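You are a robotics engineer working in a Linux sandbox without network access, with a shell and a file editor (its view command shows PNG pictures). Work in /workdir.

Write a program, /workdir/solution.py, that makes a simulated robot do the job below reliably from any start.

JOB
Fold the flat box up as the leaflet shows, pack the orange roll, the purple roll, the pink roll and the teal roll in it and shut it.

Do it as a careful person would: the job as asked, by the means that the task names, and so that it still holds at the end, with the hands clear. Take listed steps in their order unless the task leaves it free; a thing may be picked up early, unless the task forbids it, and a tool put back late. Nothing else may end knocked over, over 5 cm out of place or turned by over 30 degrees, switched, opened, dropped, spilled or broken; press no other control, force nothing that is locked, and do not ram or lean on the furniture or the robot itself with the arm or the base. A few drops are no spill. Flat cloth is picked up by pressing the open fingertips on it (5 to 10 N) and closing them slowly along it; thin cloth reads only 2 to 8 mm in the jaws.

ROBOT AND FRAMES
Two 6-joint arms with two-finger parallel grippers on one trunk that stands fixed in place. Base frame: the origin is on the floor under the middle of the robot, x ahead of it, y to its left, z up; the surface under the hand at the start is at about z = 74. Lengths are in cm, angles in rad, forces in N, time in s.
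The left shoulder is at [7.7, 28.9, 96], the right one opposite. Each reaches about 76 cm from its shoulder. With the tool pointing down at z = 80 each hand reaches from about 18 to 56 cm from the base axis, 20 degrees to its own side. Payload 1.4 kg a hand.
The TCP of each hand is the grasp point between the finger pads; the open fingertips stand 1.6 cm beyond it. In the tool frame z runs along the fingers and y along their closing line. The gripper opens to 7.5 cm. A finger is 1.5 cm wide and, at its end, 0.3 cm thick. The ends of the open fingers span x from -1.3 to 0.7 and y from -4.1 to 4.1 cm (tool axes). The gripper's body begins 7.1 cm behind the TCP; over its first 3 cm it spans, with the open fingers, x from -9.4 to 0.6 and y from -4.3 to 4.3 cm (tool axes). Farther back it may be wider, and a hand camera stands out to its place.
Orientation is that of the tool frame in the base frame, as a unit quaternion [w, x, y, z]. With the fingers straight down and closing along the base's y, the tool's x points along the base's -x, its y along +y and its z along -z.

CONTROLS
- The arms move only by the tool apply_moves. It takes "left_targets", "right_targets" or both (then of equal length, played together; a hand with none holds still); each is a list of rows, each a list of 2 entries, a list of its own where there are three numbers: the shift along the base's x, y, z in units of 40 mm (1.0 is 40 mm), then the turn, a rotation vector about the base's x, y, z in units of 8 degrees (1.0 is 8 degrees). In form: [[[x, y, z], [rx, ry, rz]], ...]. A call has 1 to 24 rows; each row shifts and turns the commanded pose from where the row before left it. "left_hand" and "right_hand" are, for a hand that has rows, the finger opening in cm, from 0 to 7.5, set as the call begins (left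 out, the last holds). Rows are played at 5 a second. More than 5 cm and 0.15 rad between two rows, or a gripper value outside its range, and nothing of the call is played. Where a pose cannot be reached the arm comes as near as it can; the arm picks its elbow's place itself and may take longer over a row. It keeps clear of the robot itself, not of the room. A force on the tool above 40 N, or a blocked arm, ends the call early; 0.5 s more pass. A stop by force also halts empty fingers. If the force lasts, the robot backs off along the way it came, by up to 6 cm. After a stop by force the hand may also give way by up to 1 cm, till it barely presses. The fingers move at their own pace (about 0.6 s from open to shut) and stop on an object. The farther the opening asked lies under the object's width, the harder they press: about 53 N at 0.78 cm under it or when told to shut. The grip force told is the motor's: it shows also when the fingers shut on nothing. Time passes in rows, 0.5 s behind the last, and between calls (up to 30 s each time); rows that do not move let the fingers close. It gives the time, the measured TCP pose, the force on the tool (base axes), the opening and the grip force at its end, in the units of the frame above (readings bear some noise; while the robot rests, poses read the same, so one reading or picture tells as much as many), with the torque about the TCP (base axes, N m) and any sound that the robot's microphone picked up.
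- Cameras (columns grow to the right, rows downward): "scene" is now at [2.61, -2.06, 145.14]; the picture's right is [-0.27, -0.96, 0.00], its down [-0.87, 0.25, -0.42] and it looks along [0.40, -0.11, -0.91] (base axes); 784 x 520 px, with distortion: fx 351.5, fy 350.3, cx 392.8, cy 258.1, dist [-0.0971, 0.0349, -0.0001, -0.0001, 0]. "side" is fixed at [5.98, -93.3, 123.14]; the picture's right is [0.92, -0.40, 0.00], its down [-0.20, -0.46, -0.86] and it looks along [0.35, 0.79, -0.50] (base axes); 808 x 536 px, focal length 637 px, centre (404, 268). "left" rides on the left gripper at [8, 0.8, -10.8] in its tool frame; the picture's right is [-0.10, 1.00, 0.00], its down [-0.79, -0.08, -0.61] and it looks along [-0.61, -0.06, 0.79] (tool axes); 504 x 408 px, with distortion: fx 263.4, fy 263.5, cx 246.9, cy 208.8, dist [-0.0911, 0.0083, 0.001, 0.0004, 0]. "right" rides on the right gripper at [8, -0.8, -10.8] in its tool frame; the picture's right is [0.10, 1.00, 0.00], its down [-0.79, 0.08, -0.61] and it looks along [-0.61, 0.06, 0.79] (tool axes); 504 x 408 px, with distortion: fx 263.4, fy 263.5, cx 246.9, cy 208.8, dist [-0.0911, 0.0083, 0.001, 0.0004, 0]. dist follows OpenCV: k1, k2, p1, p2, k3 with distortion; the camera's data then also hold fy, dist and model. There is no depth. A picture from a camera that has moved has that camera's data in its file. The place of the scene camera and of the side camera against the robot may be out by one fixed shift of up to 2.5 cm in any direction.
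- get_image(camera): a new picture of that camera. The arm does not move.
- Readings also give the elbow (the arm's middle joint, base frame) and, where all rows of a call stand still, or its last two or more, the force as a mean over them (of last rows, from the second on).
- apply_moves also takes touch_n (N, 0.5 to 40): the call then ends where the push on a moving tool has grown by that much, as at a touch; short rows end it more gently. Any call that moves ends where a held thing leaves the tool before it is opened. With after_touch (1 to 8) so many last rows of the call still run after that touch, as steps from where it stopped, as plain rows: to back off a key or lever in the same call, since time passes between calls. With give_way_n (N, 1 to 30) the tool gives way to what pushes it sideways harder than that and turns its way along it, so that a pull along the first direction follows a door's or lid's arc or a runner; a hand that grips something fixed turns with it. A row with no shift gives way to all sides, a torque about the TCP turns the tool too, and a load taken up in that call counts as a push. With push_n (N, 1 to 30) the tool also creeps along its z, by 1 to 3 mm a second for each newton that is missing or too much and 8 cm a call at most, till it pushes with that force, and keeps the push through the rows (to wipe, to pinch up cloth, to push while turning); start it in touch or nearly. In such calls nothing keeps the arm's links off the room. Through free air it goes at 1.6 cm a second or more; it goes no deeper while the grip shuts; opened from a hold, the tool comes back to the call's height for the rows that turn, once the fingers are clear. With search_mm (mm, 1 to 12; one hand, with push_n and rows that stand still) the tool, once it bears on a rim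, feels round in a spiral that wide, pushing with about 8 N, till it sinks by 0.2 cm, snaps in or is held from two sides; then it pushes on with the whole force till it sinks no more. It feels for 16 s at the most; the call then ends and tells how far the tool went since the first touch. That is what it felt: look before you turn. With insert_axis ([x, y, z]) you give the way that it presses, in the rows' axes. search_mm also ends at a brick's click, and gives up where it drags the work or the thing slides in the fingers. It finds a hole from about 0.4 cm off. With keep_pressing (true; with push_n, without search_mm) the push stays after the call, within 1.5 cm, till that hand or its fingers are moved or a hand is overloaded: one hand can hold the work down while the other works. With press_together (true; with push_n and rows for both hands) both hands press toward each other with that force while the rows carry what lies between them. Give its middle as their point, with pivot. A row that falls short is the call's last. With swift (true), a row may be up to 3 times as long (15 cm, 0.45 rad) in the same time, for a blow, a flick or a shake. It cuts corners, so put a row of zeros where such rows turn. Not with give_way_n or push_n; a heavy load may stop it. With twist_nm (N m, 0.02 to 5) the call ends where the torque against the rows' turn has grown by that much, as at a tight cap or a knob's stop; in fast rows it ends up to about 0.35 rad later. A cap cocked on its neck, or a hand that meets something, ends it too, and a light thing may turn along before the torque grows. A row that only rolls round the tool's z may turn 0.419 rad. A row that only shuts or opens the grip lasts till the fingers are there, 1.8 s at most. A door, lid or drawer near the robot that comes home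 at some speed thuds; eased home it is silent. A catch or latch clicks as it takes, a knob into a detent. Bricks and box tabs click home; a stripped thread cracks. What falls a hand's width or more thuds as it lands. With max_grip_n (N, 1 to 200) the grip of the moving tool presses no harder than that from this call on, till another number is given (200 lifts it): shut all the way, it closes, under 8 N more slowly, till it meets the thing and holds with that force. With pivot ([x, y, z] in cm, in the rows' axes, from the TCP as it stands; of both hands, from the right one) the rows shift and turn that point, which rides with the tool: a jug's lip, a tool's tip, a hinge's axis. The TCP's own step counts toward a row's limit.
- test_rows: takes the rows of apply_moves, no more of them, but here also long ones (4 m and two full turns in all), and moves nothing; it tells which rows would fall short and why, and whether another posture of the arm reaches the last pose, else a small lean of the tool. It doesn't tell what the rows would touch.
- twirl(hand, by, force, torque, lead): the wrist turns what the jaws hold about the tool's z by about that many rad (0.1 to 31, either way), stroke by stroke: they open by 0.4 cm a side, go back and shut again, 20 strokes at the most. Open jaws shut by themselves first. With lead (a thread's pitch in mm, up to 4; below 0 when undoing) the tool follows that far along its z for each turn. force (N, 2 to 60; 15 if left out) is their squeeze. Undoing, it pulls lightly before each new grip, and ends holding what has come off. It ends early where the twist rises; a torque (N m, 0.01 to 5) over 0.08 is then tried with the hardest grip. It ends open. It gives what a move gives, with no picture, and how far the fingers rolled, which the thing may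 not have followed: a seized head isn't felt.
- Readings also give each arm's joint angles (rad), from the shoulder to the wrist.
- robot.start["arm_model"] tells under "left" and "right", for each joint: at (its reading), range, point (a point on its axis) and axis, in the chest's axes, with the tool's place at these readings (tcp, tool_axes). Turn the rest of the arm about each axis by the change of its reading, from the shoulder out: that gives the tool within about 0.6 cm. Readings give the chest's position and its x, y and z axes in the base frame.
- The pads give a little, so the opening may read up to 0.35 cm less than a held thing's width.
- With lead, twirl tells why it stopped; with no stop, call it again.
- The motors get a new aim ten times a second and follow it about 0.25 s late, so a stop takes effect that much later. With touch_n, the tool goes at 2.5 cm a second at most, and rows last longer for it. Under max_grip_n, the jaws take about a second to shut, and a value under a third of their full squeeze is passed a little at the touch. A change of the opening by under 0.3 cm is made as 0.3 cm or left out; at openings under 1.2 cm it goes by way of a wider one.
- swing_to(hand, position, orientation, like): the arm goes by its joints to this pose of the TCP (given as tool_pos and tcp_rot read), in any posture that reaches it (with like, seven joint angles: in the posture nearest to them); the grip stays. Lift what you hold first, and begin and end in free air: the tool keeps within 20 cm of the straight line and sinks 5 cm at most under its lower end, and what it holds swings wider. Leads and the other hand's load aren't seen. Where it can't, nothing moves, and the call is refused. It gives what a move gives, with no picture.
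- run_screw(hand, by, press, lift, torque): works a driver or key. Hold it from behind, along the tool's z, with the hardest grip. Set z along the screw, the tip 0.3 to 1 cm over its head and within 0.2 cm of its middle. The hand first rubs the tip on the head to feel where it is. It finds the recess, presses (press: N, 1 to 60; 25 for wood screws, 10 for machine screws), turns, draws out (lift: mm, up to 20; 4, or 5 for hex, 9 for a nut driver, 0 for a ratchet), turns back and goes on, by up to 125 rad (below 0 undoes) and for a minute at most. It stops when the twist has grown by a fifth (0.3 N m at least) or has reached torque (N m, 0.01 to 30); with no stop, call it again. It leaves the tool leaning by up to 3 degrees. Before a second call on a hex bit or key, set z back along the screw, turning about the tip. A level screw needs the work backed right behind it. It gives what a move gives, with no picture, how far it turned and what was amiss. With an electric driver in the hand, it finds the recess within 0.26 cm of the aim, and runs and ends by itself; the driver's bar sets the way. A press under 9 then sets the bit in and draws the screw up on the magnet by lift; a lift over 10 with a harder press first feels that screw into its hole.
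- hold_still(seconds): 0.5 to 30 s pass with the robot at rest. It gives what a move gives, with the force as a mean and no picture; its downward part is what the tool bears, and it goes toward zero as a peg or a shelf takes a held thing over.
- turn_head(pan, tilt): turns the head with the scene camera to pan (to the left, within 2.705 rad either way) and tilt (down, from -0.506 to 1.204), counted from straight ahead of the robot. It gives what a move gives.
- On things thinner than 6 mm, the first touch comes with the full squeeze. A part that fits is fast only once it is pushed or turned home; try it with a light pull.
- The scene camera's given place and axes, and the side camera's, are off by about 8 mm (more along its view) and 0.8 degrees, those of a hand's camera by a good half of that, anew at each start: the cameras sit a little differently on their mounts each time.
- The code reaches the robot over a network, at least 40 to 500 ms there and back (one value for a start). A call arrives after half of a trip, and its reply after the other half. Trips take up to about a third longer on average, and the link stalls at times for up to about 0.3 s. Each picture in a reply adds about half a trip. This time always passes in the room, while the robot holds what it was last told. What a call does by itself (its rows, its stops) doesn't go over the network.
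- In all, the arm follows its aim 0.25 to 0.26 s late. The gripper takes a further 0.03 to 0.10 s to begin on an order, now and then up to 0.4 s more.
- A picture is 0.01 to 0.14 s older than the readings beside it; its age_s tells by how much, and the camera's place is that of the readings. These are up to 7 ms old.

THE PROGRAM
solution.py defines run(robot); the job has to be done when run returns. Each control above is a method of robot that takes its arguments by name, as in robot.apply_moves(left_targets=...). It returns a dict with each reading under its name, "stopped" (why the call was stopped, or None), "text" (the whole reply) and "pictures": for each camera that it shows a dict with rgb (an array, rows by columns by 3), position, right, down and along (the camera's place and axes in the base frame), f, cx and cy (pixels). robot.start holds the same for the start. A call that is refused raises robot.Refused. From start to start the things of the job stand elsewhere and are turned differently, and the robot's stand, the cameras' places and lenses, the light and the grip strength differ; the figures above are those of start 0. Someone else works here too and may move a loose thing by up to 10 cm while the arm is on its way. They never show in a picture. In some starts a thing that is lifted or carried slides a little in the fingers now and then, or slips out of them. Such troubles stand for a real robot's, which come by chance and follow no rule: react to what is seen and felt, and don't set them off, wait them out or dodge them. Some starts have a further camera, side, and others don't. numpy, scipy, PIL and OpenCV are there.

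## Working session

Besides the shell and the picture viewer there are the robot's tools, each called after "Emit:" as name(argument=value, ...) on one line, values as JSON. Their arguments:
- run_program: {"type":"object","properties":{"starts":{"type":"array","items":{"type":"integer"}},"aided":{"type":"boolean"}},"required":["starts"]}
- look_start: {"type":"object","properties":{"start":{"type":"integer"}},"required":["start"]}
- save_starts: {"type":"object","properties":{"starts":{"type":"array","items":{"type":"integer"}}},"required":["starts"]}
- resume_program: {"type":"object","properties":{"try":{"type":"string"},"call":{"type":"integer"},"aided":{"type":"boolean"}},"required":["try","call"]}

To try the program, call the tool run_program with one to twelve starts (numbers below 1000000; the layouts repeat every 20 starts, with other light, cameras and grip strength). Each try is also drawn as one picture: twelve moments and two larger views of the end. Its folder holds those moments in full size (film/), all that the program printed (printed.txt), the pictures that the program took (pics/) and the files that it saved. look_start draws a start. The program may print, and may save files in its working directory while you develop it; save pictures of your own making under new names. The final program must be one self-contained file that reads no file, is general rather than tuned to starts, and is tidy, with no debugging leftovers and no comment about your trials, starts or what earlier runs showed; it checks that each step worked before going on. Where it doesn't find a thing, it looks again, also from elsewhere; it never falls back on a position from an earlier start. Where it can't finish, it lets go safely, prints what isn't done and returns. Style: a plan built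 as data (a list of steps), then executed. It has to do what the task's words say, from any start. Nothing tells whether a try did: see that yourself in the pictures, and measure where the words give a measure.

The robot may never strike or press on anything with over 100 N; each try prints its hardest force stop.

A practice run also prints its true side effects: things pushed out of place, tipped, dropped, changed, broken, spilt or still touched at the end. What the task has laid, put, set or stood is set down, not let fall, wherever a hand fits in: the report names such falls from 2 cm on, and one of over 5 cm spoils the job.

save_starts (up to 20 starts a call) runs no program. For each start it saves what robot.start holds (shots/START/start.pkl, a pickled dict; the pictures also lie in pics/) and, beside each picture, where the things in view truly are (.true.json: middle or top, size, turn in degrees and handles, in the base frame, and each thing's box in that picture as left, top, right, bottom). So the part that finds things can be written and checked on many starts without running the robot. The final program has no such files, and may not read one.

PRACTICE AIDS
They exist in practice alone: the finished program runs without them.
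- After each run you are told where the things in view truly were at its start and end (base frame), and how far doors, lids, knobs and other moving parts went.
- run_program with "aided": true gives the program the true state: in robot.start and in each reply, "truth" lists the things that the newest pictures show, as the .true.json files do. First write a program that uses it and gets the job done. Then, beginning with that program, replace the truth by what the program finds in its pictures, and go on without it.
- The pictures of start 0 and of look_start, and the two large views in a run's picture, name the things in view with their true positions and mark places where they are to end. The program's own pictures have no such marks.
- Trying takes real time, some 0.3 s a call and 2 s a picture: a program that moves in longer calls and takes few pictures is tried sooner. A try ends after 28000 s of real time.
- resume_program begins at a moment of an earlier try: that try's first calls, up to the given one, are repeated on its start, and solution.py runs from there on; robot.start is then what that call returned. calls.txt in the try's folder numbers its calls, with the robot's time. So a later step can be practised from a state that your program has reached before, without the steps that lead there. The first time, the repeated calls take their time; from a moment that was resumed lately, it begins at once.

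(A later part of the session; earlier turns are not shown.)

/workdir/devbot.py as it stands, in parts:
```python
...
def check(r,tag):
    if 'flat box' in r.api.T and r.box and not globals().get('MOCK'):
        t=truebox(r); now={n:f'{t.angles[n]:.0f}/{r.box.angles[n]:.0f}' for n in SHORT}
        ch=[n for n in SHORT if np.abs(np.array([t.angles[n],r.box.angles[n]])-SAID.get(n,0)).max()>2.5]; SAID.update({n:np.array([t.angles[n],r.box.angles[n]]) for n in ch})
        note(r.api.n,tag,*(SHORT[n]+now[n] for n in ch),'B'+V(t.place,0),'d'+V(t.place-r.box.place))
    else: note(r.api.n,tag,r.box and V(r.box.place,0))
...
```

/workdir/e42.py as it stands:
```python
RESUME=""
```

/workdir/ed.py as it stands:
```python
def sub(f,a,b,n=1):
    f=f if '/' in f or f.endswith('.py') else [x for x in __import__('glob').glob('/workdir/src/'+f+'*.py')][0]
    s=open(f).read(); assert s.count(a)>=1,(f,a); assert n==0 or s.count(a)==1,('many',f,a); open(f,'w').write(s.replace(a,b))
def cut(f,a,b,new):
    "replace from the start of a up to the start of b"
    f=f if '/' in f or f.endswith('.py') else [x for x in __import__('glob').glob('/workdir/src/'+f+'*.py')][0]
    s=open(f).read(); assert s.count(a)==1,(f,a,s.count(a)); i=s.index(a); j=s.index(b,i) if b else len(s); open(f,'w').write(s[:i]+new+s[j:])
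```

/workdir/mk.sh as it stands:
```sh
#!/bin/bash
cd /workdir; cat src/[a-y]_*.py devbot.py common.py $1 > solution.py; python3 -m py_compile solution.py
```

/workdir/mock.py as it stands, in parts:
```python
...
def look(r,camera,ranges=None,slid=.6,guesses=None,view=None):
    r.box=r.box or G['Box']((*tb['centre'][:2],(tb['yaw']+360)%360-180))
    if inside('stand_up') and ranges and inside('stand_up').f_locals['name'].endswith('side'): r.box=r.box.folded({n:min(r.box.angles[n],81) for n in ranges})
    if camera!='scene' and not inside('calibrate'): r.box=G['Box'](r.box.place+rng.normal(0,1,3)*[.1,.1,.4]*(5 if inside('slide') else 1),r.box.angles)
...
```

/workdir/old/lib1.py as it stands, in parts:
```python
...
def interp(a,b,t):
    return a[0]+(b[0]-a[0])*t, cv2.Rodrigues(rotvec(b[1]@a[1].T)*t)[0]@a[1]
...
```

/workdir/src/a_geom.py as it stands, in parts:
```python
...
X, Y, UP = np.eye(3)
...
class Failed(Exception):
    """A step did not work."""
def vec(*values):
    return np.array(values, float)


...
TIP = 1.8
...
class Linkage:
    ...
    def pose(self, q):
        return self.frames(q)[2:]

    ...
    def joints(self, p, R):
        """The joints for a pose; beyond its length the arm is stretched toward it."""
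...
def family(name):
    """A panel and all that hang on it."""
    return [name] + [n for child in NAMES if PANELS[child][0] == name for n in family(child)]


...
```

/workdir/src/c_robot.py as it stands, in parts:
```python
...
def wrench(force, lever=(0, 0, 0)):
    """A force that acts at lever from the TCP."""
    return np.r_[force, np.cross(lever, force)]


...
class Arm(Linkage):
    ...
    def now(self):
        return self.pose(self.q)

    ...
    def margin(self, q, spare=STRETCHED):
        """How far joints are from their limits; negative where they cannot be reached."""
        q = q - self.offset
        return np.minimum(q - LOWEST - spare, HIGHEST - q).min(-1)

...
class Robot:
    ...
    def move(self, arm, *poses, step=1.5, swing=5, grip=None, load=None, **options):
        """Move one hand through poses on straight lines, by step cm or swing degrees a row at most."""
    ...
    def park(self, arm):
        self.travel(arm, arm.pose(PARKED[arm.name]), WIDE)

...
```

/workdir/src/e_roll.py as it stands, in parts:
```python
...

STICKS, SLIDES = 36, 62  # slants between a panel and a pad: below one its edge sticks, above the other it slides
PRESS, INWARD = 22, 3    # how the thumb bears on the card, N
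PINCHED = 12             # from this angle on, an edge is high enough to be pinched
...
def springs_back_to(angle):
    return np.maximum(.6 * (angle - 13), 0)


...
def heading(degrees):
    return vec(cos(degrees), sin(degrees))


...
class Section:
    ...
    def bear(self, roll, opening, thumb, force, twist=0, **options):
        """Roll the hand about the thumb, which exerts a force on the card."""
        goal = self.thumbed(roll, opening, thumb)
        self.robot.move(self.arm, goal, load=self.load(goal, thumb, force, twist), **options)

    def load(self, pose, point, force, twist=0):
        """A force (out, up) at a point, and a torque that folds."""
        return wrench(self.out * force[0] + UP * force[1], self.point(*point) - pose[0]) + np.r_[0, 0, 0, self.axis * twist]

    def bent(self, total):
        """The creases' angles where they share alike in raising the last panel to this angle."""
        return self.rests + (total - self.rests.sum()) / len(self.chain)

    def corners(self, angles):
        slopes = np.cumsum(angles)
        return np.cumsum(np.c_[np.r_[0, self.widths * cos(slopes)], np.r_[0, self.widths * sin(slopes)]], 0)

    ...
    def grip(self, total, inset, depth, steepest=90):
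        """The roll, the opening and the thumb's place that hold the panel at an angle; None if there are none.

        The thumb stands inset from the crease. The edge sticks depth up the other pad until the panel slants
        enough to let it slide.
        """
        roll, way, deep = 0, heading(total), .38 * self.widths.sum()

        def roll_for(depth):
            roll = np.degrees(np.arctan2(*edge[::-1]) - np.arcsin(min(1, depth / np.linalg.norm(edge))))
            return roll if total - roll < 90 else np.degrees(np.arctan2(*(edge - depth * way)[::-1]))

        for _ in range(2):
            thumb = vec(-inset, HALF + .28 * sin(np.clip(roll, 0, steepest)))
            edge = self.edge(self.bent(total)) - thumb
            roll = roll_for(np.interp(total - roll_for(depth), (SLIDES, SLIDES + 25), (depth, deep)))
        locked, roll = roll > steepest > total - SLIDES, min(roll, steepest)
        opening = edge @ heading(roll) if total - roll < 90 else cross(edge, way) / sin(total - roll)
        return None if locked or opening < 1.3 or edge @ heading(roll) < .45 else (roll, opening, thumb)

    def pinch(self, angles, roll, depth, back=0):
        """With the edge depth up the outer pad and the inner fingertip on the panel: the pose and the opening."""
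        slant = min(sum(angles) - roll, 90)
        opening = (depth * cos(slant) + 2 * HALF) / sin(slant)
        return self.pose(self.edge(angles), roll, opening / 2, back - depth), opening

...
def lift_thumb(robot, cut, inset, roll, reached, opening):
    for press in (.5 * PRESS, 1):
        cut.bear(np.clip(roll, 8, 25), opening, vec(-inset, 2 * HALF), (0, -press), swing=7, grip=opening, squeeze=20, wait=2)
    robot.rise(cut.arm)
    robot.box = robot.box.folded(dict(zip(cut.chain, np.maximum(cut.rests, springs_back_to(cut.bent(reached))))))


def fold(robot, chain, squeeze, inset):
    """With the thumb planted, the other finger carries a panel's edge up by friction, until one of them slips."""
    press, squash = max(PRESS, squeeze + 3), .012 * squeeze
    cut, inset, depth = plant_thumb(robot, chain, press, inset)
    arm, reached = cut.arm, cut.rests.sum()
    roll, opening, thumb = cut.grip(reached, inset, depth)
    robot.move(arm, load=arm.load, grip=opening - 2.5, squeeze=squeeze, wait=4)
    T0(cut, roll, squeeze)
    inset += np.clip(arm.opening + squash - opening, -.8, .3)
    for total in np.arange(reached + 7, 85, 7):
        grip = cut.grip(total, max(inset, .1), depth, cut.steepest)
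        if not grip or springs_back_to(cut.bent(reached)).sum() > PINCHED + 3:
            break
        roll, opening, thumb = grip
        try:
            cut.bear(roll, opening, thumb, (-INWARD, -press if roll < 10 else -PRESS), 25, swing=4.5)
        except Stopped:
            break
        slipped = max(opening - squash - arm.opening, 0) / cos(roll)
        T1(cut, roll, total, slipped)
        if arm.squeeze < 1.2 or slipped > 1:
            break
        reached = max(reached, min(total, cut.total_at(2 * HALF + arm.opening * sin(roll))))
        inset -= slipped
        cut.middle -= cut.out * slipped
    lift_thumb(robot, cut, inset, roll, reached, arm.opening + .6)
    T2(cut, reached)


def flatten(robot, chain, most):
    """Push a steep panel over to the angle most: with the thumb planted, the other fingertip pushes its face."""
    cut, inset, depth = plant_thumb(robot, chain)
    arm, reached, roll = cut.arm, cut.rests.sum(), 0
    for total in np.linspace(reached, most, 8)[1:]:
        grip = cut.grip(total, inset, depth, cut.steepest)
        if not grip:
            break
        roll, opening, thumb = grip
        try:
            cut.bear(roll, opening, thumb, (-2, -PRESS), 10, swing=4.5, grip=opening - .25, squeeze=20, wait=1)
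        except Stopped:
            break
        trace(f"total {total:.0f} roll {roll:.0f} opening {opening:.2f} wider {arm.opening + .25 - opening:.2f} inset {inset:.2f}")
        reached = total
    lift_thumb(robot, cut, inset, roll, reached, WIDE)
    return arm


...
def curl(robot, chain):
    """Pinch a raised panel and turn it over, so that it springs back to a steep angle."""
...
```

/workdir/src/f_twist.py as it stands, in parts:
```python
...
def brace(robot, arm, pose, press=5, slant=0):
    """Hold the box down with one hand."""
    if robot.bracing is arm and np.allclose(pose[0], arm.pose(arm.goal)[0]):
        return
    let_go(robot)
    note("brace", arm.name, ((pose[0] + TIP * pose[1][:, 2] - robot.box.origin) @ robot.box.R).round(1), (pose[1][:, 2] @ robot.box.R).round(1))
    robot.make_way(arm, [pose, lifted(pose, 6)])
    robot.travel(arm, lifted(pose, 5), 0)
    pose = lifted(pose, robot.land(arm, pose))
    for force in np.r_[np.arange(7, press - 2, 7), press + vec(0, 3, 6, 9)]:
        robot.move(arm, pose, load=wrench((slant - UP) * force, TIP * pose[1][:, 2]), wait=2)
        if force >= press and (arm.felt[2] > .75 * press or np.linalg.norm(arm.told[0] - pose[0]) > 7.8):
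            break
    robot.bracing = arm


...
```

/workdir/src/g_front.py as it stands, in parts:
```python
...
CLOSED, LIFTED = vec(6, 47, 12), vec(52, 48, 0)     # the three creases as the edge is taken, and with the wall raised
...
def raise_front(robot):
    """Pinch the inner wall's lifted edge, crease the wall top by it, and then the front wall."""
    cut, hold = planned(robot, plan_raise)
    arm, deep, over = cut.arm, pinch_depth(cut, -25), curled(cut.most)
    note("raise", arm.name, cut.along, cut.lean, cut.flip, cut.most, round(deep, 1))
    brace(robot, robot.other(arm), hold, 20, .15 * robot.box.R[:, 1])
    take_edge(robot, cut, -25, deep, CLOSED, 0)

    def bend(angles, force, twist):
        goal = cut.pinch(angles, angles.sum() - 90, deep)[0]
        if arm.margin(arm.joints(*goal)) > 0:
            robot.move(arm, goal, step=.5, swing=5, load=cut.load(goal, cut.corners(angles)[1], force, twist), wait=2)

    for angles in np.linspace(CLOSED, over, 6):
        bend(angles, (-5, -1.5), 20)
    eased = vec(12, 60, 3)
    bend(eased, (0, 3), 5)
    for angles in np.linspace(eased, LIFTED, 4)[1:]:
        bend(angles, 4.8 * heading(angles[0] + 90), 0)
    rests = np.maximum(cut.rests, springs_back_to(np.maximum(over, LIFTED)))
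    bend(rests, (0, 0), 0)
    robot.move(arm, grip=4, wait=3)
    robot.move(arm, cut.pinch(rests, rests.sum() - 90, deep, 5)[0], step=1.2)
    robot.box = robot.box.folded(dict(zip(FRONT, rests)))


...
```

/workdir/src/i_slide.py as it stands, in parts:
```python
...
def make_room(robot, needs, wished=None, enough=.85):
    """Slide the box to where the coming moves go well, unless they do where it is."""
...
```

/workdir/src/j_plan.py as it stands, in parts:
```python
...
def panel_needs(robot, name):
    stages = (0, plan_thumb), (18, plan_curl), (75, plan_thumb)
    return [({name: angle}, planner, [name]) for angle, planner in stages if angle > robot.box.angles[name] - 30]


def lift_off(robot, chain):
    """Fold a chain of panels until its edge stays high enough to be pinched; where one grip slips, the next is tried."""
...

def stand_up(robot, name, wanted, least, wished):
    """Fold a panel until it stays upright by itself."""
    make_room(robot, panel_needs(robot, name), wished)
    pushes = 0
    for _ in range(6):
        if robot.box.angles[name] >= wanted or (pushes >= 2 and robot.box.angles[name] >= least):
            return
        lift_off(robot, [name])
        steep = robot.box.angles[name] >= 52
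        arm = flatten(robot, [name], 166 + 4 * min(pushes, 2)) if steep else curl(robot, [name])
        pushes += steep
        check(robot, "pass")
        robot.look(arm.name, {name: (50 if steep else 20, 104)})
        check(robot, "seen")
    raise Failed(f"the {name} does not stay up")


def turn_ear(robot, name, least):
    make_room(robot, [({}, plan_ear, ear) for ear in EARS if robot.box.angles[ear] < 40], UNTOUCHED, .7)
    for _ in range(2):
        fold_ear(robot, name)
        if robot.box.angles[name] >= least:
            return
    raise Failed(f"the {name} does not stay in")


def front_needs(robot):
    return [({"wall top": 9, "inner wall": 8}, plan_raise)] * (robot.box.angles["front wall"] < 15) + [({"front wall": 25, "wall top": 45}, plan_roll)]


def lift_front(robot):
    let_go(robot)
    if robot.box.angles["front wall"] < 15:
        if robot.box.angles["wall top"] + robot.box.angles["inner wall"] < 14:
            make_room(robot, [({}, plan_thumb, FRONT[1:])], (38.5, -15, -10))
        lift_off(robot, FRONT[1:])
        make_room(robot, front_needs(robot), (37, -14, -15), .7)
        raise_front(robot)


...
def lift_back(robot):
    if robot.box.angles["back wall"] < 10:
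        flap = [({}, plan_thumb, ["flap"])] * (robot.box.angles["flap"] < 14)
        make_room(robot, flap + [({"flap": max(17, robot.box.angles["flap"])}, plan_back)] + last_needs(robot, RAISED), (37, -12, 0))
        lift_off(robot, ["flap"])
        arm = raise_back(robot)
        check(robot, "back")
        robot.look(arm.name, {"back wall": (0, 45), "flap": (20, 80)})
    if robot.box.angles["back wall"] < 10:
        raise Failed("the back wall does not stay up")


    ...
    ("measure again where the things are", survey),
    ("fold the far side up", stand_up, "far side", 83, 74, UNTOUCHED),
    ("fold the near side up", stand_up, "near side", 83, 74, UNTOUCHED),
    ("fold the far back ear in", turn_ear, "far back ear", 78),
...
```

View /workdir/v/m.png

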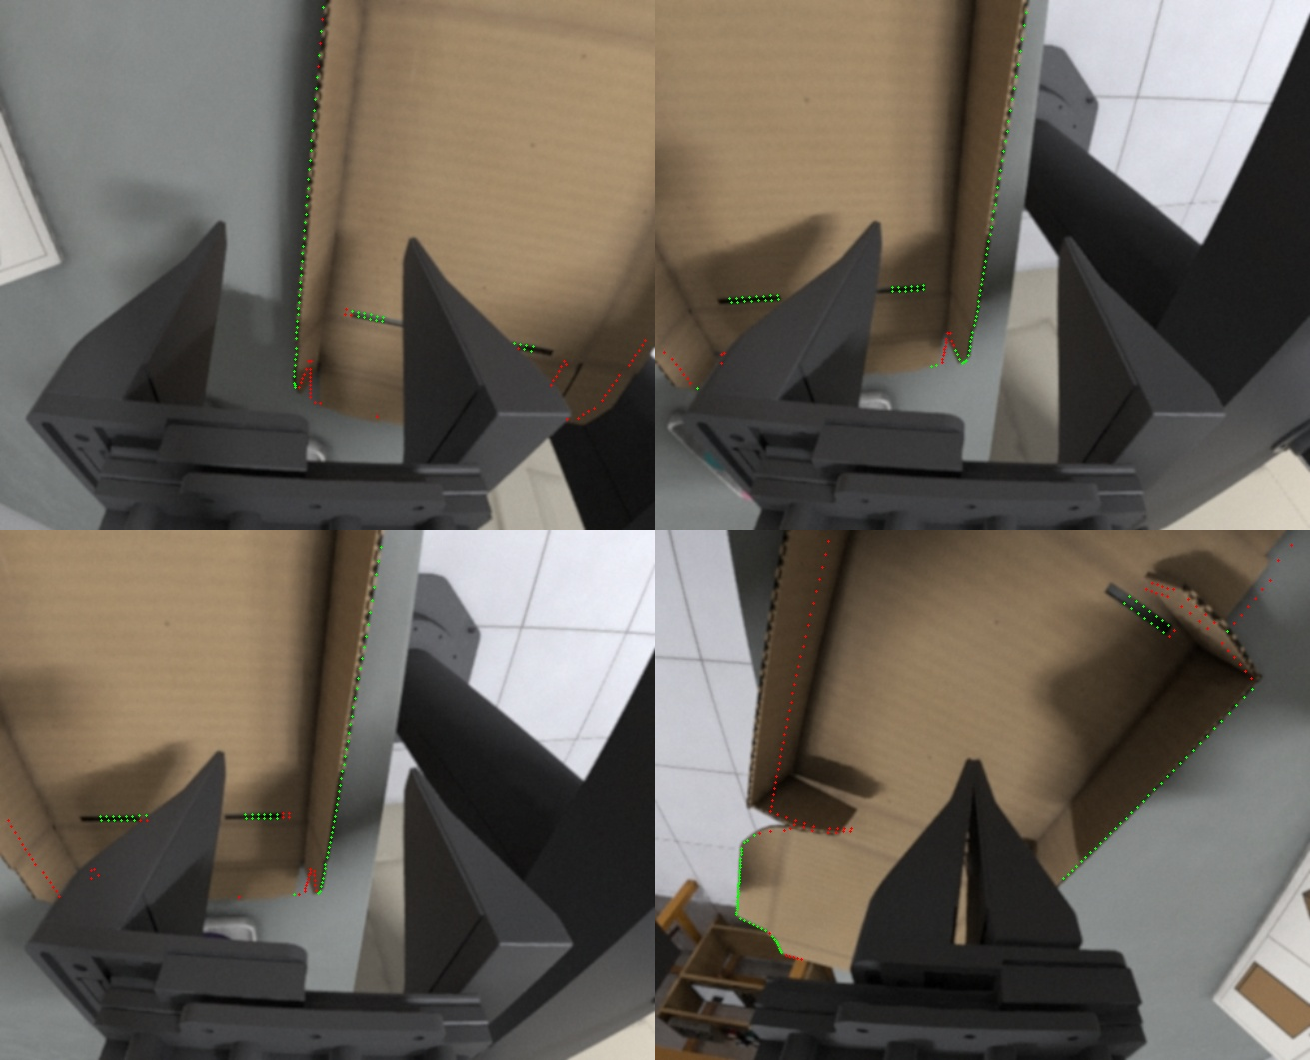

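```bash
cd /workdir && cp -r src old/src_ctx18 && cat ed.py && python3 - <<'E'
from ed import *
sub('e_roll','''        """The creases' angles where they share alike in raising the last panel to this angle."""
        return self.rests + (total - self.rests.sum()) / len(self.chain)
''','''        """The creases' angles with the last panel at this angle: they share alike until the first one yields."""
        shares = np.full(len(self.chain), min((total - self.rests.sum()) / len(self.chain), 14.0))
        return self.rests + np.r_[total - self.rests.sum() - shares[1:].sum(), shares[1:]]
''')
sub('e_roll','''    lift_thumb(robot, cut, inset, roll, reached, arm.opening + .6)
''','''    if cut.rests.sum() >= 2:       # a raised edge always gains a little
        reached = max(reached, next(total for total in range(90) if cut.left_by(total).sum() > cut.rests.sum() + 1.4))
    lift_thumb(robot, cut, inset, roll, reached, arm.opening + .6)
''')
sub('e_roll','''    def corners(self, angles):''','''    def left_by(self, total):
        """The angles that the creases keep once the last panel has been at this angle."""
        return np.maximum(self.rests, springs_back_to(self.bent(total)))

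    def corners(self, angles):''')
sub('e_roll','np.maximum(cut.rests, springs_back_to(cut.bent(reached))))))','cut.left_by(reached))))')
sub('e_roll','springs_back_to(cut.bent(reached)).sum() > PINCHED + 3','cut.left_by(reached).sum() > PINCHED + 3')
sub('e_roll','roll, way, deep = 0, heading(total), .38 * self.widths.sum()','roll, way, deep = 0, heading(total), np.interp(total, (115, 140), (.38, DEEP)) * self.widths.sum()')
sub('e_roll','''            cut.bear(roll, opening, thumb, (-2, -PRESS), 10, swing=4.5, grip=opening - .25, squeeze=20, wait=1)''',
'''            inward, twist = np.interp(total, (115, 140), (2, PUSH)), np.interp(total, (125, 150), (10, -15))
            cut.bear(roll, opening, thumb, (-inward, -PRESS), twist, swing=4.5, grip=opening - .25, squeeze=20, wait=1)''')
sub('e_roll','np.linspace(reached, most, 8)[1:]','np.linspace(reached, most, 9)[1:]')
sub('e_roll','STICKS, SLIDES = 36, 62  # slants between a panel and a pad: below one its edge sticks, above the other it slides','DEEP, PUSH = .28, 6\nSLIDES = 62              # above this slant between a panel and a pad, its edge slides')
cut('f_twist','''    for force in np.r_[np.arange(7, press - 2, 7)''','''    robot.bracing = arm
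''','''    held = 0
    try:
        for force in np.r_[np.arange(7, press - 2, 7), press + vec(0, 3, 6, 9)]:
            robot.move(arm, pose, load=wrench((slant - UP) * force, TIP * pose[1][:, 2]), wait=2)
            held = force
            if force >= press and (arm.felt[2] > .75 * press or np.linalg.norm(arm.told[0] - pose[0]) > 7.8):
                break
    except Stopped:     # the arm gives no more in this posture
        for force in np.linspace(0, max(held - 1, 4), 3)[1:]:
            robot.move(arm, pose, load=wrench((slant - UP) * force, TIP * pose[1][:, 2]), wait=1)
''')
cut('g_front','''    def bend(angles, force, twist):''','''    eased = vec(12, 60, 3)''','''    def bend(angles, force, twist):
        """How much higher than planned the hand stays."""
        goal = cut.pinch(angles, angles.sum() - 90, deep)[0]
        if arm.margin(arm.joints(*goal)) <= 0:
            return 0
        robot.move(arm, goal, step=.5, swing=5, load=cut.load(goal, cut.corners(angles)[1], force, twist), wait=2)
        return arm.now[0][2] - goal[0][2]

    push = 1.5
    for angles in *np.linspace(CLOSED, over, 6), over:
        push = np.clip(push + 3 * bend(angles, (-5, -push), 20), 1.5, 7)
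''')
cut('j_plan','def stand_up(','def turn_ear(','''def measure(robot, ranges):
    """Park the hands and measure creases in a scene picture; ranges gives the span that each may lie in."""
    for name in ("right", "left"):
        robot.park(robot.arms[name])
    robot.look("scene", ranges, slid=1.5)
    check(robot, "measured")


def stand_up(robot, name, wanted, least, wished):
    """Fold a panel until it stays upright by itself."""
    make_room(robot, panel_needs(robot, name), wished)
    pushes = 0
    for _ in range(7):
        if robot.box.angles[name] >= wanted or (pushes >= 3 and robot.box.angles[name] >= least):
            return
        lift_off(robot, [name])
        if robot.box.angles[name] < 52:
            curl(robot, [name])
        else:
            flatten(robot, [name], 162 + 4 * min(pushes, 2))
            pushes += 1
        measure(robot, {name: (10, 106), **{ear: (-24, 4) for ear in family(name)[1:] if pushes}})
    raise Failed(f"the {name} does not stay up")


''')
sub('j_plan','stand_up, "far side", 83, 74','stand_up, "far side", 85, 78')
sub('j_plan','stand_up, "near side", 83, 74','stand_up, "near side", 85, 78')
sub('j_plan','''    return [({"wall top": 9, "inner wall": 8}, plan_raise)] * (robot.box.angles["front wall"] < 15) + [({"front wall": 25, "wall top": 45}, plan_roll)]
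''','''    return [({"wall top": 14, "inner wall": 0}, plan_raise), ({"front wall": 25, "wall top": 45}, plan_roll)]
''')
sub('j_plan','robot.box.angles["inner wall"] < 14:','robot.box.angles["inner wall"] < PINCHED:')
sub('j_plan','''flap = [({}, plan_thumb, ["flap"])] * (robot.box.angles["flap"] < 14)''','''flap = [({}, plan_thumb, ["flap"])] if robot.box.angles["flap"] < PINCHED else []''')
E
grep -n "def family" -A4 src/a_geom.py; grep -n "\] \* (" src/*.py
```

```text
def sub(f,a,b,n=1):
    f=f if '/' in f or f.endswith('.py') else [x for x in __import__('glob').glob('/workdir/src/'+f+'*.py')][0]
    s=open(f).read(); assert s.count(a)>=1,(f,a); assert n==0 or s.count(a)==1,('many',f,a); open(f,'w').write(s.replace(a,b))
def cut(f,a,b,new):
    "replace from the start of a up to the start of b"
    f=f if '/' in f or f.endswith('.py') else [x for x in __import__('glob').glob('/workdir/src/'+f+'*.py')][0]
    s=open(f).read(); assert s.count(a)==1,(f,a,s.count(a)); i=s.index(a); j=s.index(b,i) if b else len(s); open(f,'w').write(s[:i]+new+s[j:])
178:def family(name):
179-    """A panel and all that hang on it."""
180-    return [name] + [n for child in NAMES if PANELS[child][0] == name for n in family(child)]
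181-
182-
src/j_plan.py:63:        missing = [f"the {colour} roll" for colour in SPOTS if colour not in robot.rolls] + ["the leaflet"] * (not robot.leaflet)
```

```bash
cd /workdir && python3 - <<'E'
from ed import *
sub('j_plan',' for ear in family(name)[1:] if pushes}',' for ear in family(name)[1:]}')
E
sed 's/^RESUME=""/RESUME=""; UNTIL=6/' e42.py > e48.py && ./mk.sh e48.py && export OMP_NUM_THREADS=1 OPENBLAS_NUM_THREADS=1 && timeout 500 python3 mock.py 14 | tail -5; (for i in $(seq 40); do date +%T; top -bn1 | sed -n '7,12p' | awk '{print $9,$12}' | tr '\n' ';'; echo; sleep 30; done > /tmp/load.txt 2>&1 &) 
```

```text
(no output)
```

Emit:
run_program(starts=[11,4,17,5,7,16], aided=true)

```text
start 11: the program ran to its end; ended at 875 s after 461 calls; force stops 2, the hardest at 40 N; side effects: none; picture: runs/107_start11/film.png
truly, at the start (base frame, cm): flat box middle [40.1, -27.1, 74.1], turned -180.0 degrees; orange roll middle [41.1, 8.8, 75.5], turned -144.0 degrees; flat box inside top [40.1, -27.3, 74.3], turned -180.0 degrees; purple roll middle [40.4, 0.2, 75.5], turned -109.0 degrees; pink roll middle [49.6, 8.2, 75.5], turned -74.0 degrees; teal roll middle [49.0, -0.4, 75.5], turned -39.0 degrees; flat box right side middle [29.9, -27.1, 74.1], turned to 0.0 degrees (shut 90.0, open 0.0); flat box right front ear middle [30.0, -16.4, 74.1], turned to 0.0 degrees (shut 90.0, open 0.0); flat box front wall middle [40.1, -16.5, 74.1], turned to -0.0 degrees (shut 90.0, open 0.0); flat box wall top middle [40.1, -14.2, 74.1], turned to 0.0 degrees (shut 90.0, open 0.0); flat box inner wall middle [40.1, -11.9, 74.1], turned to 0.0 degrees (shut 90.0, open 0.0); label roll tray middle [45.0, 4.2, 74.6], turned -94.0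 degrees; flat box right back ear middle [30.0, -37.6, 74.1], turned to 0.0 degrees (shut 90.0, open 0.0); flat box back wall middle [40.1, -37.7, 74.1], turned to -0.0 degrees (shut 90.0, open 0.0); flat box left side middle [50.2, -27.1, 74.1], turned to 0.0 degrees (shut 90.0, open 0.0); flat box left front ear middle [50.1, -16.3, 74.1], turned to 0.0 degrees (shut 90.0, open 0.0)
truly, at the end (base frame, cm): flat box middle [39.1, -24.4, 74.2], turned 179.0 degrees; orange roll middle [41.1, 8.8, 75.5], turned -144.0 degrees; flat box inside top [39.1, -24.6, 74.3], turned 179.0 degrees; purple roll middle [40.4, 0.2, 75.5], turned -109.0 degrees; pink roll middle [49.6, 8.2, 75.5], turned -74.0 degrees; teal roll middle [49.0, -0.4, 75.5], turned -39.0 degrees; door lever middle [13.9, 52.2, 102.1], turned to -0.0 degrees (shut 0.0, open 40.0); flat box right lid wing middle [29.6, -45.3, 74.2], turned to 0.1 degrees (shut 90.0, open 0.0); flat box lid flap middle [38.6, -54.8, 74.2], turned to 0.0 degrees (shut 90.0, open 0.0); flat box right back ear middle [30.1, -34.9, 76.0], turned to -0.1 degrees (shut 90.0, open 0.0); flat box lid middle [38.8, -45.2, 74.2], turned to -0.0 degrees (shut 90.0, open 0.0); flat box back wall middle [38.9, -35.1, 74.2], turned to 0.0 degrees (shut 90.0, open 0.0); flat box left lid wing middle [47.9, -45.6, 74.2], turned to 0.5 degrees (shut 90.0, open 0.0); flat box right side middle [30.2, -24.3, 76.0], turned to 69.3 degrees (shut 90.0, open 0.0); flat box left back ear middle [47.4, -35.1, 76.1], turned to -4.1 degrees (shut 90.0, open 0.0)
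truly, parts that move: flat box right side turns from 90 (shut) to 0 (open) degrees: 0 at the start, -1.8 to 132.6 on the way, 69.3 at the end; flat box right front ear turns from 90 (shut) to 0 (open) degrees: 0 at the start, -0.1 to 1.4 on the way, -0.1 at the end; flat box front wall turns from 90 (shut) to 0 (open) degrees: -0 at the start, -0 to 1.9 on the way, 0 at the end; flat box wall top turns from 90 (shut) to 0 (open) degrees: 0 at the start, 0 to 0.1 on the way, -0 at the end; flat box inner wall turns from 90 (shut) to 0 (open) degrees: 0 at the start, 0 to 0 on the way, -0 at the end; flat box right back ear turns from 90 (shut) to 0 (open) degrees: 0 at the start, -0.1 to 0.3 on the way, -0.1 at the end; flat box back wall turns from 90 (shut) to 0 (open) degrees: -0 at the start, -1.4 to 1.9 on the way, 0 at the end; flat box left side turns from 90 (shut) to 0 (open) degrees: 0 at the start, 0 to 142.5 on the way, 83.6 at the end
Trying to fold the far side up: the fingers missed the far side
Trying to fold the near side up: the fingers missed the near side

start 4: the program ran to its end; ended at 757 s after 343 calls; force stops 0; side effects: none; picture: runs/107_start4/film.png
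truly, at the start (base frame, cm): flat box middle [32.6, -15.0, 74.1], turned -157.0 degrees; orange roll middle [31.0, 20.2, 75.5], turned -141.0 degrees; flat box inside top [32.6, -15.2, 74.3], turned -157.0 degrees; purple roll middle [30.8, 11.6, 75.5], turned -106.0 degrees; pink roll middle [39.6, 20.1, 75.5], turned -71.0 degrees; teal roll middle [39.4, 11.5, 75.5], turned -36.0 degrees; label roll tray middle [35.2, 15.8, 74.6], turned -91.0 degrees; flat box inner wall middle [26.6, -1.1, 74.1], turned to 0.0 degrees (shut 90.0, open 0.0); flat box front wall middle [28.4, -5.3, 74.1], turned to -0.0 degrees (shut 90.0, open 0.0); flat box wall top middle [27.5, -3.1, 74.1], turned to 0.0 degrees (shut 90.0, open 0.0); flat box right front ear middle [19.1, -9.1, 74.1], turned to 0.0 degrees (shut 90.0, open 0.0); flat box left front ear middle [37.7, -1.2, 74.1], turned to 0.0 degrees (shut 90.0, open 0.0); flat box right side middle [23.3, -19.0, 74.1], turned to 0.0 degrees (shut 90.0, open 0.0); flat box left side middle [41.9, -11.1, 74.1], turned to 0.0 degrees (shut 90.0, open 0.0); flat box back wall middle [36.7, -24.8, 74.1], turned to -0.0 degrees (shut 90.0, open 0.0); flat box right back ear middle [27.4, -28.7, 74.1], turned to 0.0 degrees (shut 90.0, open 0.0)
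truly, at the end (base frame, cm): flat box middle [36.1, -18.7, 74.2], turned 177.0 degrees; orange roll middle [31.0, 20.2, 75.5], turned -141.0 degrees; flat box inside top [36.1, -18.9, 74.3], turned 177.0 degrees; purple roll middle [30.8, 11.6, 75.5], turned -106.0 degrees; pink roll middle [39.6, 20.1, 75.5], turned -71.0 degrees; teal roll middle [39.4, 11.5, 75.5], turned -36.0 degrees; flat box lid flap middle [34.7, -49.1, 74.2], turned to 0.0 degrees (shut 90.0, open 0.0); flat box right lid wing middle [25.9, -39.3, 74.2], turned to 0.0 degrees (shut 90.0, open 0.0); label roll tray middle [35.2, 15.8, 74.6], turned -91.0 degrees; flat box lid middle [35.1, -39.4, 74.1], turned to 0.1 degrees (shut 90.0, open 0.0); flat box right back ear middle [26.9, -28.8, 76.0], turned to -1.2 degrees (shut 90.0, open 0.0); flat box left lid wing middle [44.3, -40.2, 74.2], turned to 0.0 degrees (shut 90.0, open 0.0); flat box back wall middle [35.6, -29.4, 74.2], turned to -0.2 degrees (shut 90.0, open 0.0); flat box left back ear middle [44.5, -29.6, 76.1], turned to -19.4 degrees (shut 90.0, open 0.0); door lever middle [3.9, 67.2, 102.1], turned to -0.0 degrees (shut 0.0, open 40.0)
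truly, parts that move: flat box inner wall turns from 90 (shut) to 0 (open) degrees: 0 at the start, 0 to 0.1 on the way, 0.1 at the end; flat box front wall turns from 90 (shut) to 0 (open) degrees: -0 at the start, -0 to 1.6 on the way, 0.1 at the end; flat box wall top turns from 90 (shut) to 0 (open) degrees: 0 at the start, 0 to 0.3 on the way, 0.3 at the end; flat box right front ear turns from 90 (shut) to 0 (open) degrees: 0 at the start, -4.4 to 1.4 on the way, -1.2 at the end; flat box left front ear turns from 90 (shut) to 0 (open) degrees: 0 at the start, -45.8 to 0 on the way, -19.1 at the end; flat box right side turns from 90 (shut) to 0 (open) degrees: 0 at the start, 0 to 138.7 on the way, 72.7 at the end; flat box left side turns from 90 (shut) to 0 (open) degrees: 0 at the start, 0 to 153.4 on the way, 89.6 at the end; flat box back wall turns from 90 (shut) to 0 (open) degrees: -0 at the start, -1.4 to 0.1 on the way, -0.2 at the end

start 17: the program ran to its end; ended at 789 s after 403 calls; force stops 0; side effects: none; picture: runs/107_start17/film.png
truly, at the start (base frame, cm): flat box middle [43.0, -21.0, 74.1], turned -173.0 degrees; orange roll middle [40.7, 11.8, 75.5], turned -140.0 degrees; flat box inside top [43.0, -21.2, 74.3], turned -173.0 degrees; purple roll middle [40.7, 3.2, 75.5], turned -105.0 degrees; pink roll middle [49.3, 11.8, 75.5], turned -70.0 degrees; teal roll middle [49.3, 3.2, 75.5], turned -35.0 degrees; door lever middle [13.9, 57.2, 102.1], turned to -0.0 degrees (shut 0.0, open 40.0); flat box right side middle [32.9, -22.3, 74.1], turned to 0.0 degrees (shut 90.0, open 0.0); flat box right front ear middle [31.6, -11.6, 74.1], turned to 0.0 degrees (shut 90.0, open 0.0); flat box front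 wall middle [41.7, -10.5, 74.1], turned to -0.0 degrees (shut 90.0, open 0.0); flat box right back ear middle [34.3, -32.7, 74.1], turned to 0.0 degrees (shut 90.0, open 0.0); flat box wall top middle [41.4, -8.2, 74.1], turned to 0.0 degrees (shut 90.0, open 0.0); flat box inner wall middle [41.1, -6.0, 74.1], turned to 0.0 degrees (shut 90.0, open 0.0); flat box back wall middle [44.3, -31.6, 74.1], turned to -0.0 degrees (shut 90.0, open 0.0); flat box left side middle [53.0, -19.8, 74.1], turned to 0.0 degrees (shut 90.0, open 0.0); flat box left front ear middle [51.7, -9.1, 74.1], turned to 0.0 degrees (shut 90.0, open 0.0)
truly, at the end (base frame, cm): flat box middle [37.9, -20.8, 74.2], turned 172.0 degrees; orange roll middle [40.7, 11.8, 75.5], turned -140.0 degrees; flat box inside top [37.9, -20.9, 74.3], turned 172.0 degrees; purple roll middle [40.7, 3.2, 75.5], turned -105.0 degrees; pink roll middle [49.3, 11.8, 75.5], turned -70.0 degrees; teal roll middle [49.3, 3.2, 75.5], turned -35.0 degrees; door lever middle [13.9, 57.2, 102.1], turned to -0.0 degrees (shut 0.0, open 40.0); flat box lid flap middle [33.8, -50.9, 74.1], turned to 0.0 degrees (shut 90.0, open 0.0); flat box right lid wing middle [26.0, -40.3, 74.2], turned to 0.1 degrees (shut 90.0, open 0.0); flat box lid middle [35.1, -41.3, 74.2], turned to -0.0 degrees (shut 90.0, open 0.0); flat box right back ear middle [27.9, -30.0, 76.0], turned to -8.9 degrees (shut 90.0, open 0.0); flat box left lid wing middle [44.2, -42.8, 74.2], turned to 0.0 degrees (shut 90.0, open 0.0); flat box back wall middle [36.5, -31.3, 74.2], turned to 0.0 degrees (shut 90.0, open 0.0); flat box left back ear middle [45.6, -32.2, 76.1], turned to -26.9 degrees (shut 90.0, open 0.0); label roll tray middle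 [45.0, 7.5, 74.6], turned -90.0 degrees; flat box right side middle [29.6, -19.6, 76.1], turned to 84.5 degrees (shut 90.0, open 0.0)
truly, parts that move: door lever turns from 0 (shut) to 40 (open) degrees: -0 at the start, -0 to -0 on the way, -0 at the end; flat box right side turns from 90 (shut) to 0 (open) degrees: 0 at the start, 0 to 149.1 on the way, 84.5 at the end; flat box right front ear turns from 90 (shut) to 0 (open) degrees: 0 at the start, -28.7 to 0.2 on the way, -8.6 at the end; flat box front wall turns from 90 (shut) to 0 (open) degrees: -0 at the start, -0 to 0.3 on the way, 0 at the end; flat box right back ear turns from 90 (shut) to 0 (open) degrees: 0 at the start, -29 to 1.3 on the way, -8.9 at the end; flat box wall top turns from 90 (shut) to 0 (open) degrees: 0 at the start, 0 to 0 on the way, -0 at the end; flat box inner wall turns from 90 (shut) to 0 (open) degrees: 0 at the start, 0 to 0 on the way, 0 at the end; flat box back wall turns from 90 (shut) to 0 (open) degrees: -0 at the start, -0.3 to 1.3 on the way, 0 at the end

start 5: the program ran to its end; ended at 602 s after 250 calls; force stops 0; side effects: none; picture: runs/107_start5/film.png
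truly, at the start (base frame, cm): flat box middle [32.9, -13.7, 74.1], turned 164.0 degrees; orange roll middle [29.9, 21.4, 75.5], turned -136.0 degrees; flat box inside top [32.9, -13.9, 74.3], turned 164.0 degrees; purple roll middle [30.5, 12.8, 75.5], turned -101.0 degrees; pink roll middle [38.5, 22.0, 75.5], turned -66.0 degrees; teal roll middle [39.1, 13.4, 75.5], turned -31.0 degrees; label roll tray middle [34.5, 17.4, 74.6], turned -86.0 degrees; flat box front wall middle [36.0, -3.5, 74.1], turned to -0.0 degrees (shut 90.0, open 0.0); flat box wall top middle [36.6, -1.3, 74.1], turned to 0.0 degrees (shut 90.0, open 0.0); flat box right front ear middle [26.3, -0.5, 74.1], turned to 0.0 degrees (shut 90.0, open 0.0); flat box right side middle [23.2, -10.8, 74.1], turned to 0.0 degrees (shut 90.0, open 0.0); flat box inner wall middle [37.2, 0.9, 74.1], turned to 0.0 degrees (shut 90.0, open 0.0); flat box left front ear middle [45.7, -6.2, 74.1], turned to 0.0 degrees (shut 90.0, open 0.0); flat box left side middle [42.6, -16.6, 74.1], turned to 0.0 degrees (shut 90.0, open 0.0); flat box back wall middle [29.9, -23.9, 74.1], turned to -0.0 degrees (shut 90.0, open 0.0); flat box right back ear middle [20.3, -21.0, 74.1], turned to 0.0 degrees (shut 90.0, open 0.0)
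truly, at the end (base frame, cm): flat box middle [37.0, -17.4, 74.2], turned 169.0 degrees; orange roll middle [29.9, 21.4, 75.5], turned -136.0 degrees; flat box inside top [37.0, -17.5, 74.3], turned 169.0 degrees; purple roll middle [30.5, 12.8, 75.5], turned -101.0 degrees; pink roll middle [38.5, 22.0, 75.5], turned -66.0 degrees; teal roll middle [39.1, 13.4, 75.5], turned -31.0 degrees; flat box lid flap middle [31.2, -47.2, 74.2], turned to 0.0 degrees (shut 90.0, open 0.0); label roll tray middle [34.5, 17.4, 74.6], turned -86.0 degrees; flat box right lid wing middle [24.0, -36.2, 74.2], turned to 0.1 degrees (shut 90.0, open 0.0); flat box lid middle [33.1, -37.7, 74.1], turned to 0.2 degrees (shut 90.0, open 0.0); flat box left lid wing middle [42.0, -39.7, 74.2], turned to 0.0 degrees (shut 90.0, open 0.0); flat box right back ear middle [26.5, -26.1, 76.0], turned to -1.2 degrees (shut 90.0, open 0.0); flat box back wall middle [35.0, -27.8, 74.2], turned to -0.2 degrees (shut 90.0, open 0.0); flat box left back ear middle [44.4, -29.0, 76.2], turned to -39.9 degrees (shut 90.0, open 0.0)
truly, parts that move: flat box front wall turns from 90 (shut) to 0 (open) degrees: -0 at the start, -0 to 0.4 on the way, 0.4 at the end; flat box wall top turns from 90 (shut) to 0 (open) degrees: 0 at the start, 0 to 0 on the way, -0 at the end; flat box right front ear turns from 90 (shut) to 0 (open) degrees: 0 at the start, -5.8 to 0.1 on the way, -1.2 at the end; flat box right side turns from 90 (shut) to 0 (open) degrees: 0 at the start, 0 to 139.8 on the way, 74.3 at the end; flat box inner wall turns from 90 (shut) to 0 (open) degrees: 0 at the start, 0 to 0 on the way, 0 at the end; flat box left front ear turns from 90 (shut) to 0 (open) degrees: 0 at the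 start, -77.9 to 0 on the way, -36 at the end; flat box left side turns from 90 (shut) to 0 (open) degrees: 0 at the start, 0 to 162.4 on the way, 94.3 at the end; flat box back wall turns from 90 (shut) to 0 (open) degrees: -0 at the start, -0.6 to 0.6 on the way, -0.2 at the end

start 7: the program ran to its end; ended at 648 s after 333 calls; force stops 1, the hardest at 40 N; side effects: none; picture: runs/107_start7/film.png
truly, at the start (base frame, cm): flat box middle [26.1, -20.5, 74.1], turned -171.0 degrees; orange roll middle [26.5, 20.3, 75.5], turned -146.0 degrees; flat box inside top [26.1, -20.6, 74.3], turned -171.0 degrees; purple roll middle [25.6, 11.8, 75.5], turned -111.0 degrees; pink roll middle [35.0, 19.4, 75.5], turned -76.0 degrees; teal roll middle [34.1, 10.8, 75.5], turned -41.0 degrees; label roll tray middle [30.3, 15.6, 74.6], turned -96.0 degrees; flat box wall top middle [24.1, -7.7, 74.1], turned to 0.0 degrees (shut 90.0, open 0.0); flat box inner wall middle [23.7, -5.5, 74.1], turned to 0.0 degrees (shut 90.0, open 0.0); flat box front wall middle [24.4, -10.0, 74.1], turned to -0.0 degrees (shut 90.0, open 0.0); flat box left front ear middle [34.4, -8.3, 74.1], turned to 0.0 degrees (shut 90.0, open 0.0); flat box right front ear middle [14.4, -11.4, 74.1], turned to 0.0 degrees (shut 90.0, open 0.0); flat box left side middle [36.1, -18.9, 74.1], turned to 0.0 degrees (shut 90.0, open 0.0); flat box right side middle [16.1, -22.1, 74.1], turned to 0.0 degrees (shut 90.0, open 0.0); flat box back wall middle [27.8, -31.0, 74.1], turned to -0.0 degrees (shut 90.0, open 0.0); flat box left back ear middle [37.7, -29.3, 74.1], turned to 0.0 degrees (shut 90.0, open 0.0)
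truly, at the end (base frame, cm): flat box middle [38.3, -19.3, 74.2], turned 174.0 degrees; orange roll middle [26.5, 20.3, 75.5], turned -146.0 degrees; flat box inside top [38.2, -19.5, 74.3], turned 174.0 degrees; purple roll middle [25.6, 11.8, 75.5], turned -111.0 degrees; pink roll middle [35.0, 19.4, 75.5], turned -76.0 degrees; teal roll middle [34.1, 10.8, 75.5], turned -41.0 degrees; flat box lid flap middle [35.3, -49.5, 74.1], turned to 0.0 degrees (shut 90.0, open 0.0); flat box right lid wing middle [27.1, -39.3, 74.2], turned to 0.1 degrees (shut 90.0, open 0.0); flat box lid middle [36.2, -39.9, 74.1], turned to 0.0 degrees (shut 90.0, open 0.0); label roll tray middle [30.3, 15.6, 74.6], turned -96.0 degrees; flat box right back ear middle [28.5, -28.9, 76.0], turned to -1.2 degrees (shut 90.0, open 0.0); flat box left lid wing middle [45.3, -41.1, 74.2], turned to 0.5 degrees (shut 90.0, open 0.0); flat box back wall middle [37.2, -29.9, 74.1], turned to 0.0 degrees (shut 90.0, open 0.0); flat box left back ear middle [46.7, -30.3, 76.1], turned to -37.3 degrees (shut 90.0, open 0.0); door lever middle [-1.1, 62.2, 102.1], turned to -0.0 degrees (shut 0.0, open 40.0); flat box right side middle [29.6, -18.4, 76.0], turned to 73.2 degrees (shut 90.0, open 0.0)
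truly, parts that move: flat box wall top turns from 90 (shut) to 0 (open) degrees: 0 at the start, -0.1 to 0 on the way, -0.1 at the end; flat box inner wall turns from 90 (shut) to 0 (open) degrees: 0 at the start, 0 to 0.1 on the way, 0 at the end; flat box front wall turns from 90 (shut) to 0 (open) degrees: -0 at the start, -0 to 0.2 on the way, 0 at the end; flat box left front ear turns from 90 (shut) to 0 (open) degrees: 0 at the start, -77.3 to 0 on the way, -37.1 at the end; flat box right front ear turns from 90 (shut) to 0 (open) degrees: 0 at the start, -4.9 to 0.1 on the way, -1.2 at the end; flat box left side turns from 90 (shut) to 0 (open) degrees: 0 at the start, 0 to 160.3 on the way, 90.6 at the end; flat box right side turns from 90 (shut) to 0 (open) degrees: 0 at the start, 0 to 139.1 on the way, 73.2 at the end; flat box back wall turns from 90 (shut) to 0 (open) degrees: -0 at the start, -0.3 to 1.5 on the way, 0 at the end

start 16: the program ran to its end; ended at 955 s after 461 calls; force stops 0; side effects: none; picture: runs/107_start16/film.png
truly, at the start (base frame, cm): flat box middle [33.8, -32.7, 74.1], turned -175.0 degrees; orange roll middle [35.7, 11.8, 75.5], turned -140.0 degrees; flat box inside top [33.9, -32.8, 74.3], turned -175.0 degrees; purple roll middle [35.7, 3.2, 75.5], turned -105.0 degrees; pink roll middle [44.3, 11.8, 75.5], turned -70.0 degrees; teal roll middle [44.3, 3.2, 75.5], turned -35.0 degrees; flat box front wall middle [32.8, -22.1, 74.1], turned to -0.0 degrees (shut 90.0, open 0.0); flat box left front ear middle [42.9, -21.0, 74.1], turned to 0.0 degrees (shut 90.0, open 0.0); flat box wall top middle [32.6, -19.8, 74.1], turned to 0.0 degrees (shut 90.0, open 0.0); flat box inner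 wall middle [32.4, -17.6, 74.1], turned to 0.0 degrees (shut 90.0, open 0.0); flat box left side middle [43.9, -31.7, 74.1], turned to 0.0 degrees (shut 90.0, open 0.0); door lever middle [8.9, 57.2, 102.1], turned to -0.0 degrees (shut 0.0, open 40.0); flat box right front ear middle [22.8, -22.9, 74.1], turned to 0.0 degrees (shut 90.0, open 0.0); flat box right side middle [23.8, -33.6, 74.1], turned to 0.0 degrees (shut 90.0, open 0.0); flat box back wall middle [34.8, -43.3, 74.1], turned to -0.0 degrees (shut 90.0, open 0.0); flat box left back ear middle [44.9, -42.2, 74.1], turned to 0.0 degrees (shut 90.0, open 0.0)
truly, at the end (base frame, cm): flat box middle [35.3, -34.2, 74.1], turned 178.0 degrees; orange roll middle [35.7, 11.8, 75.5], turned -140.0 degrees; flat box inside top [35.3, -34.3, 74.3], turned 178.0 degrees; purple roll middle [35.7, 3.2, 75.5], turned -105.0 degrees; pink roll middle [44.3, 11.8, 75.5], turned -70.0 degrees; teal roll middle [44.3, 3.2, 75.5], turned -35.0 degrees; flat box right lid wing middle [25.4, -54.8, 74.2], turned to 0.3 degrees (shut 90.0, open 0.0); flat box right back ear middle [24.9, -44.3, 74.2], turned to 0.1 degrees (shut 90.0, open 0.0); flat box lid middle [34.6, -54.9, 74.2], turned to 0.0 degrees (shut 90.0, open 0.0); flat box back wall middle [34.9, -44.8, 74.1], turned to 0.0 degrees (shut 90.0, open 0.0); flat box lid flap middle [34.2, -64.5, 74.2], turned to -0.0 degrees (shut 90.0, open 0.0); flat box right side middle [25.2, -33.8, 74.2], turned to 0.2 degrees (shut 90.0, open 0.0); door lever middle [8.9, 57.2, 102.1], turned to -0.0 degrees (shut 0.0, open 40.0); flat box left back ear middle [43.6, -45.0, 76.0], turned to -0.7 degrees (shut 90.0, open 0.0); flat box left lid wing middle [43.7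, -55.5, 74.2], turned to 1.4 degrees (shut 90.0, open 0.0); label roll tray middle [40.0, 7.5, 74.6], turned -90.0 degrees
truly, parts that move: flat box front wall turns from 90 (shut) to 0 (open) degrees: -0 at the start, -0.1 to 1.3 on the way, 0 at the end; flat box left front ear turns from 90 (shut) to 0 (open) degrees: 0 at the start, -12.4 to 0 on the way, -0.7 at the end; flat box wall top turns from 90 (shut) to 0 (open) degrees: 0 at the start, 0 to 0.3 on the way, 0.2 at the end; flat box inner wall turns from 90 (shut) to 0 (open) degrees: 0 at the start, 0 to 0.1 on the way, 0.1 at the end; flat box left side turns from 90 (shut) to 0 (open) degrees: 0 at the start, 0 to 141.7 on the way, 76.2 at the end; door lever turns from 0 (shut) to 40 (open) degrees: -0 at the start, -0 to -0 on the way, -0 at the end; flat box right front ear turns from 90 (shut) to 0 (open) degrees: 0 at the start, 0 to 1.3 on the way, 0.5 at the end; flat box right side turns from 90 (shut) to 0 (open) degrees: 0 at the start, 0 to 0.4 on the way, 0.2 at the end
Trying to fold the far side up: the far side does not stay up
Trying to fold the far side up: the box is not seen where it should be
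Trying to fold the far side up: the box is not seen where it should be
Trying to fold the far side up: the box is not seen where it should be
Trying to fold the far side up: the box is not seen where it should be
Not done from step 4 fold the far side up
```

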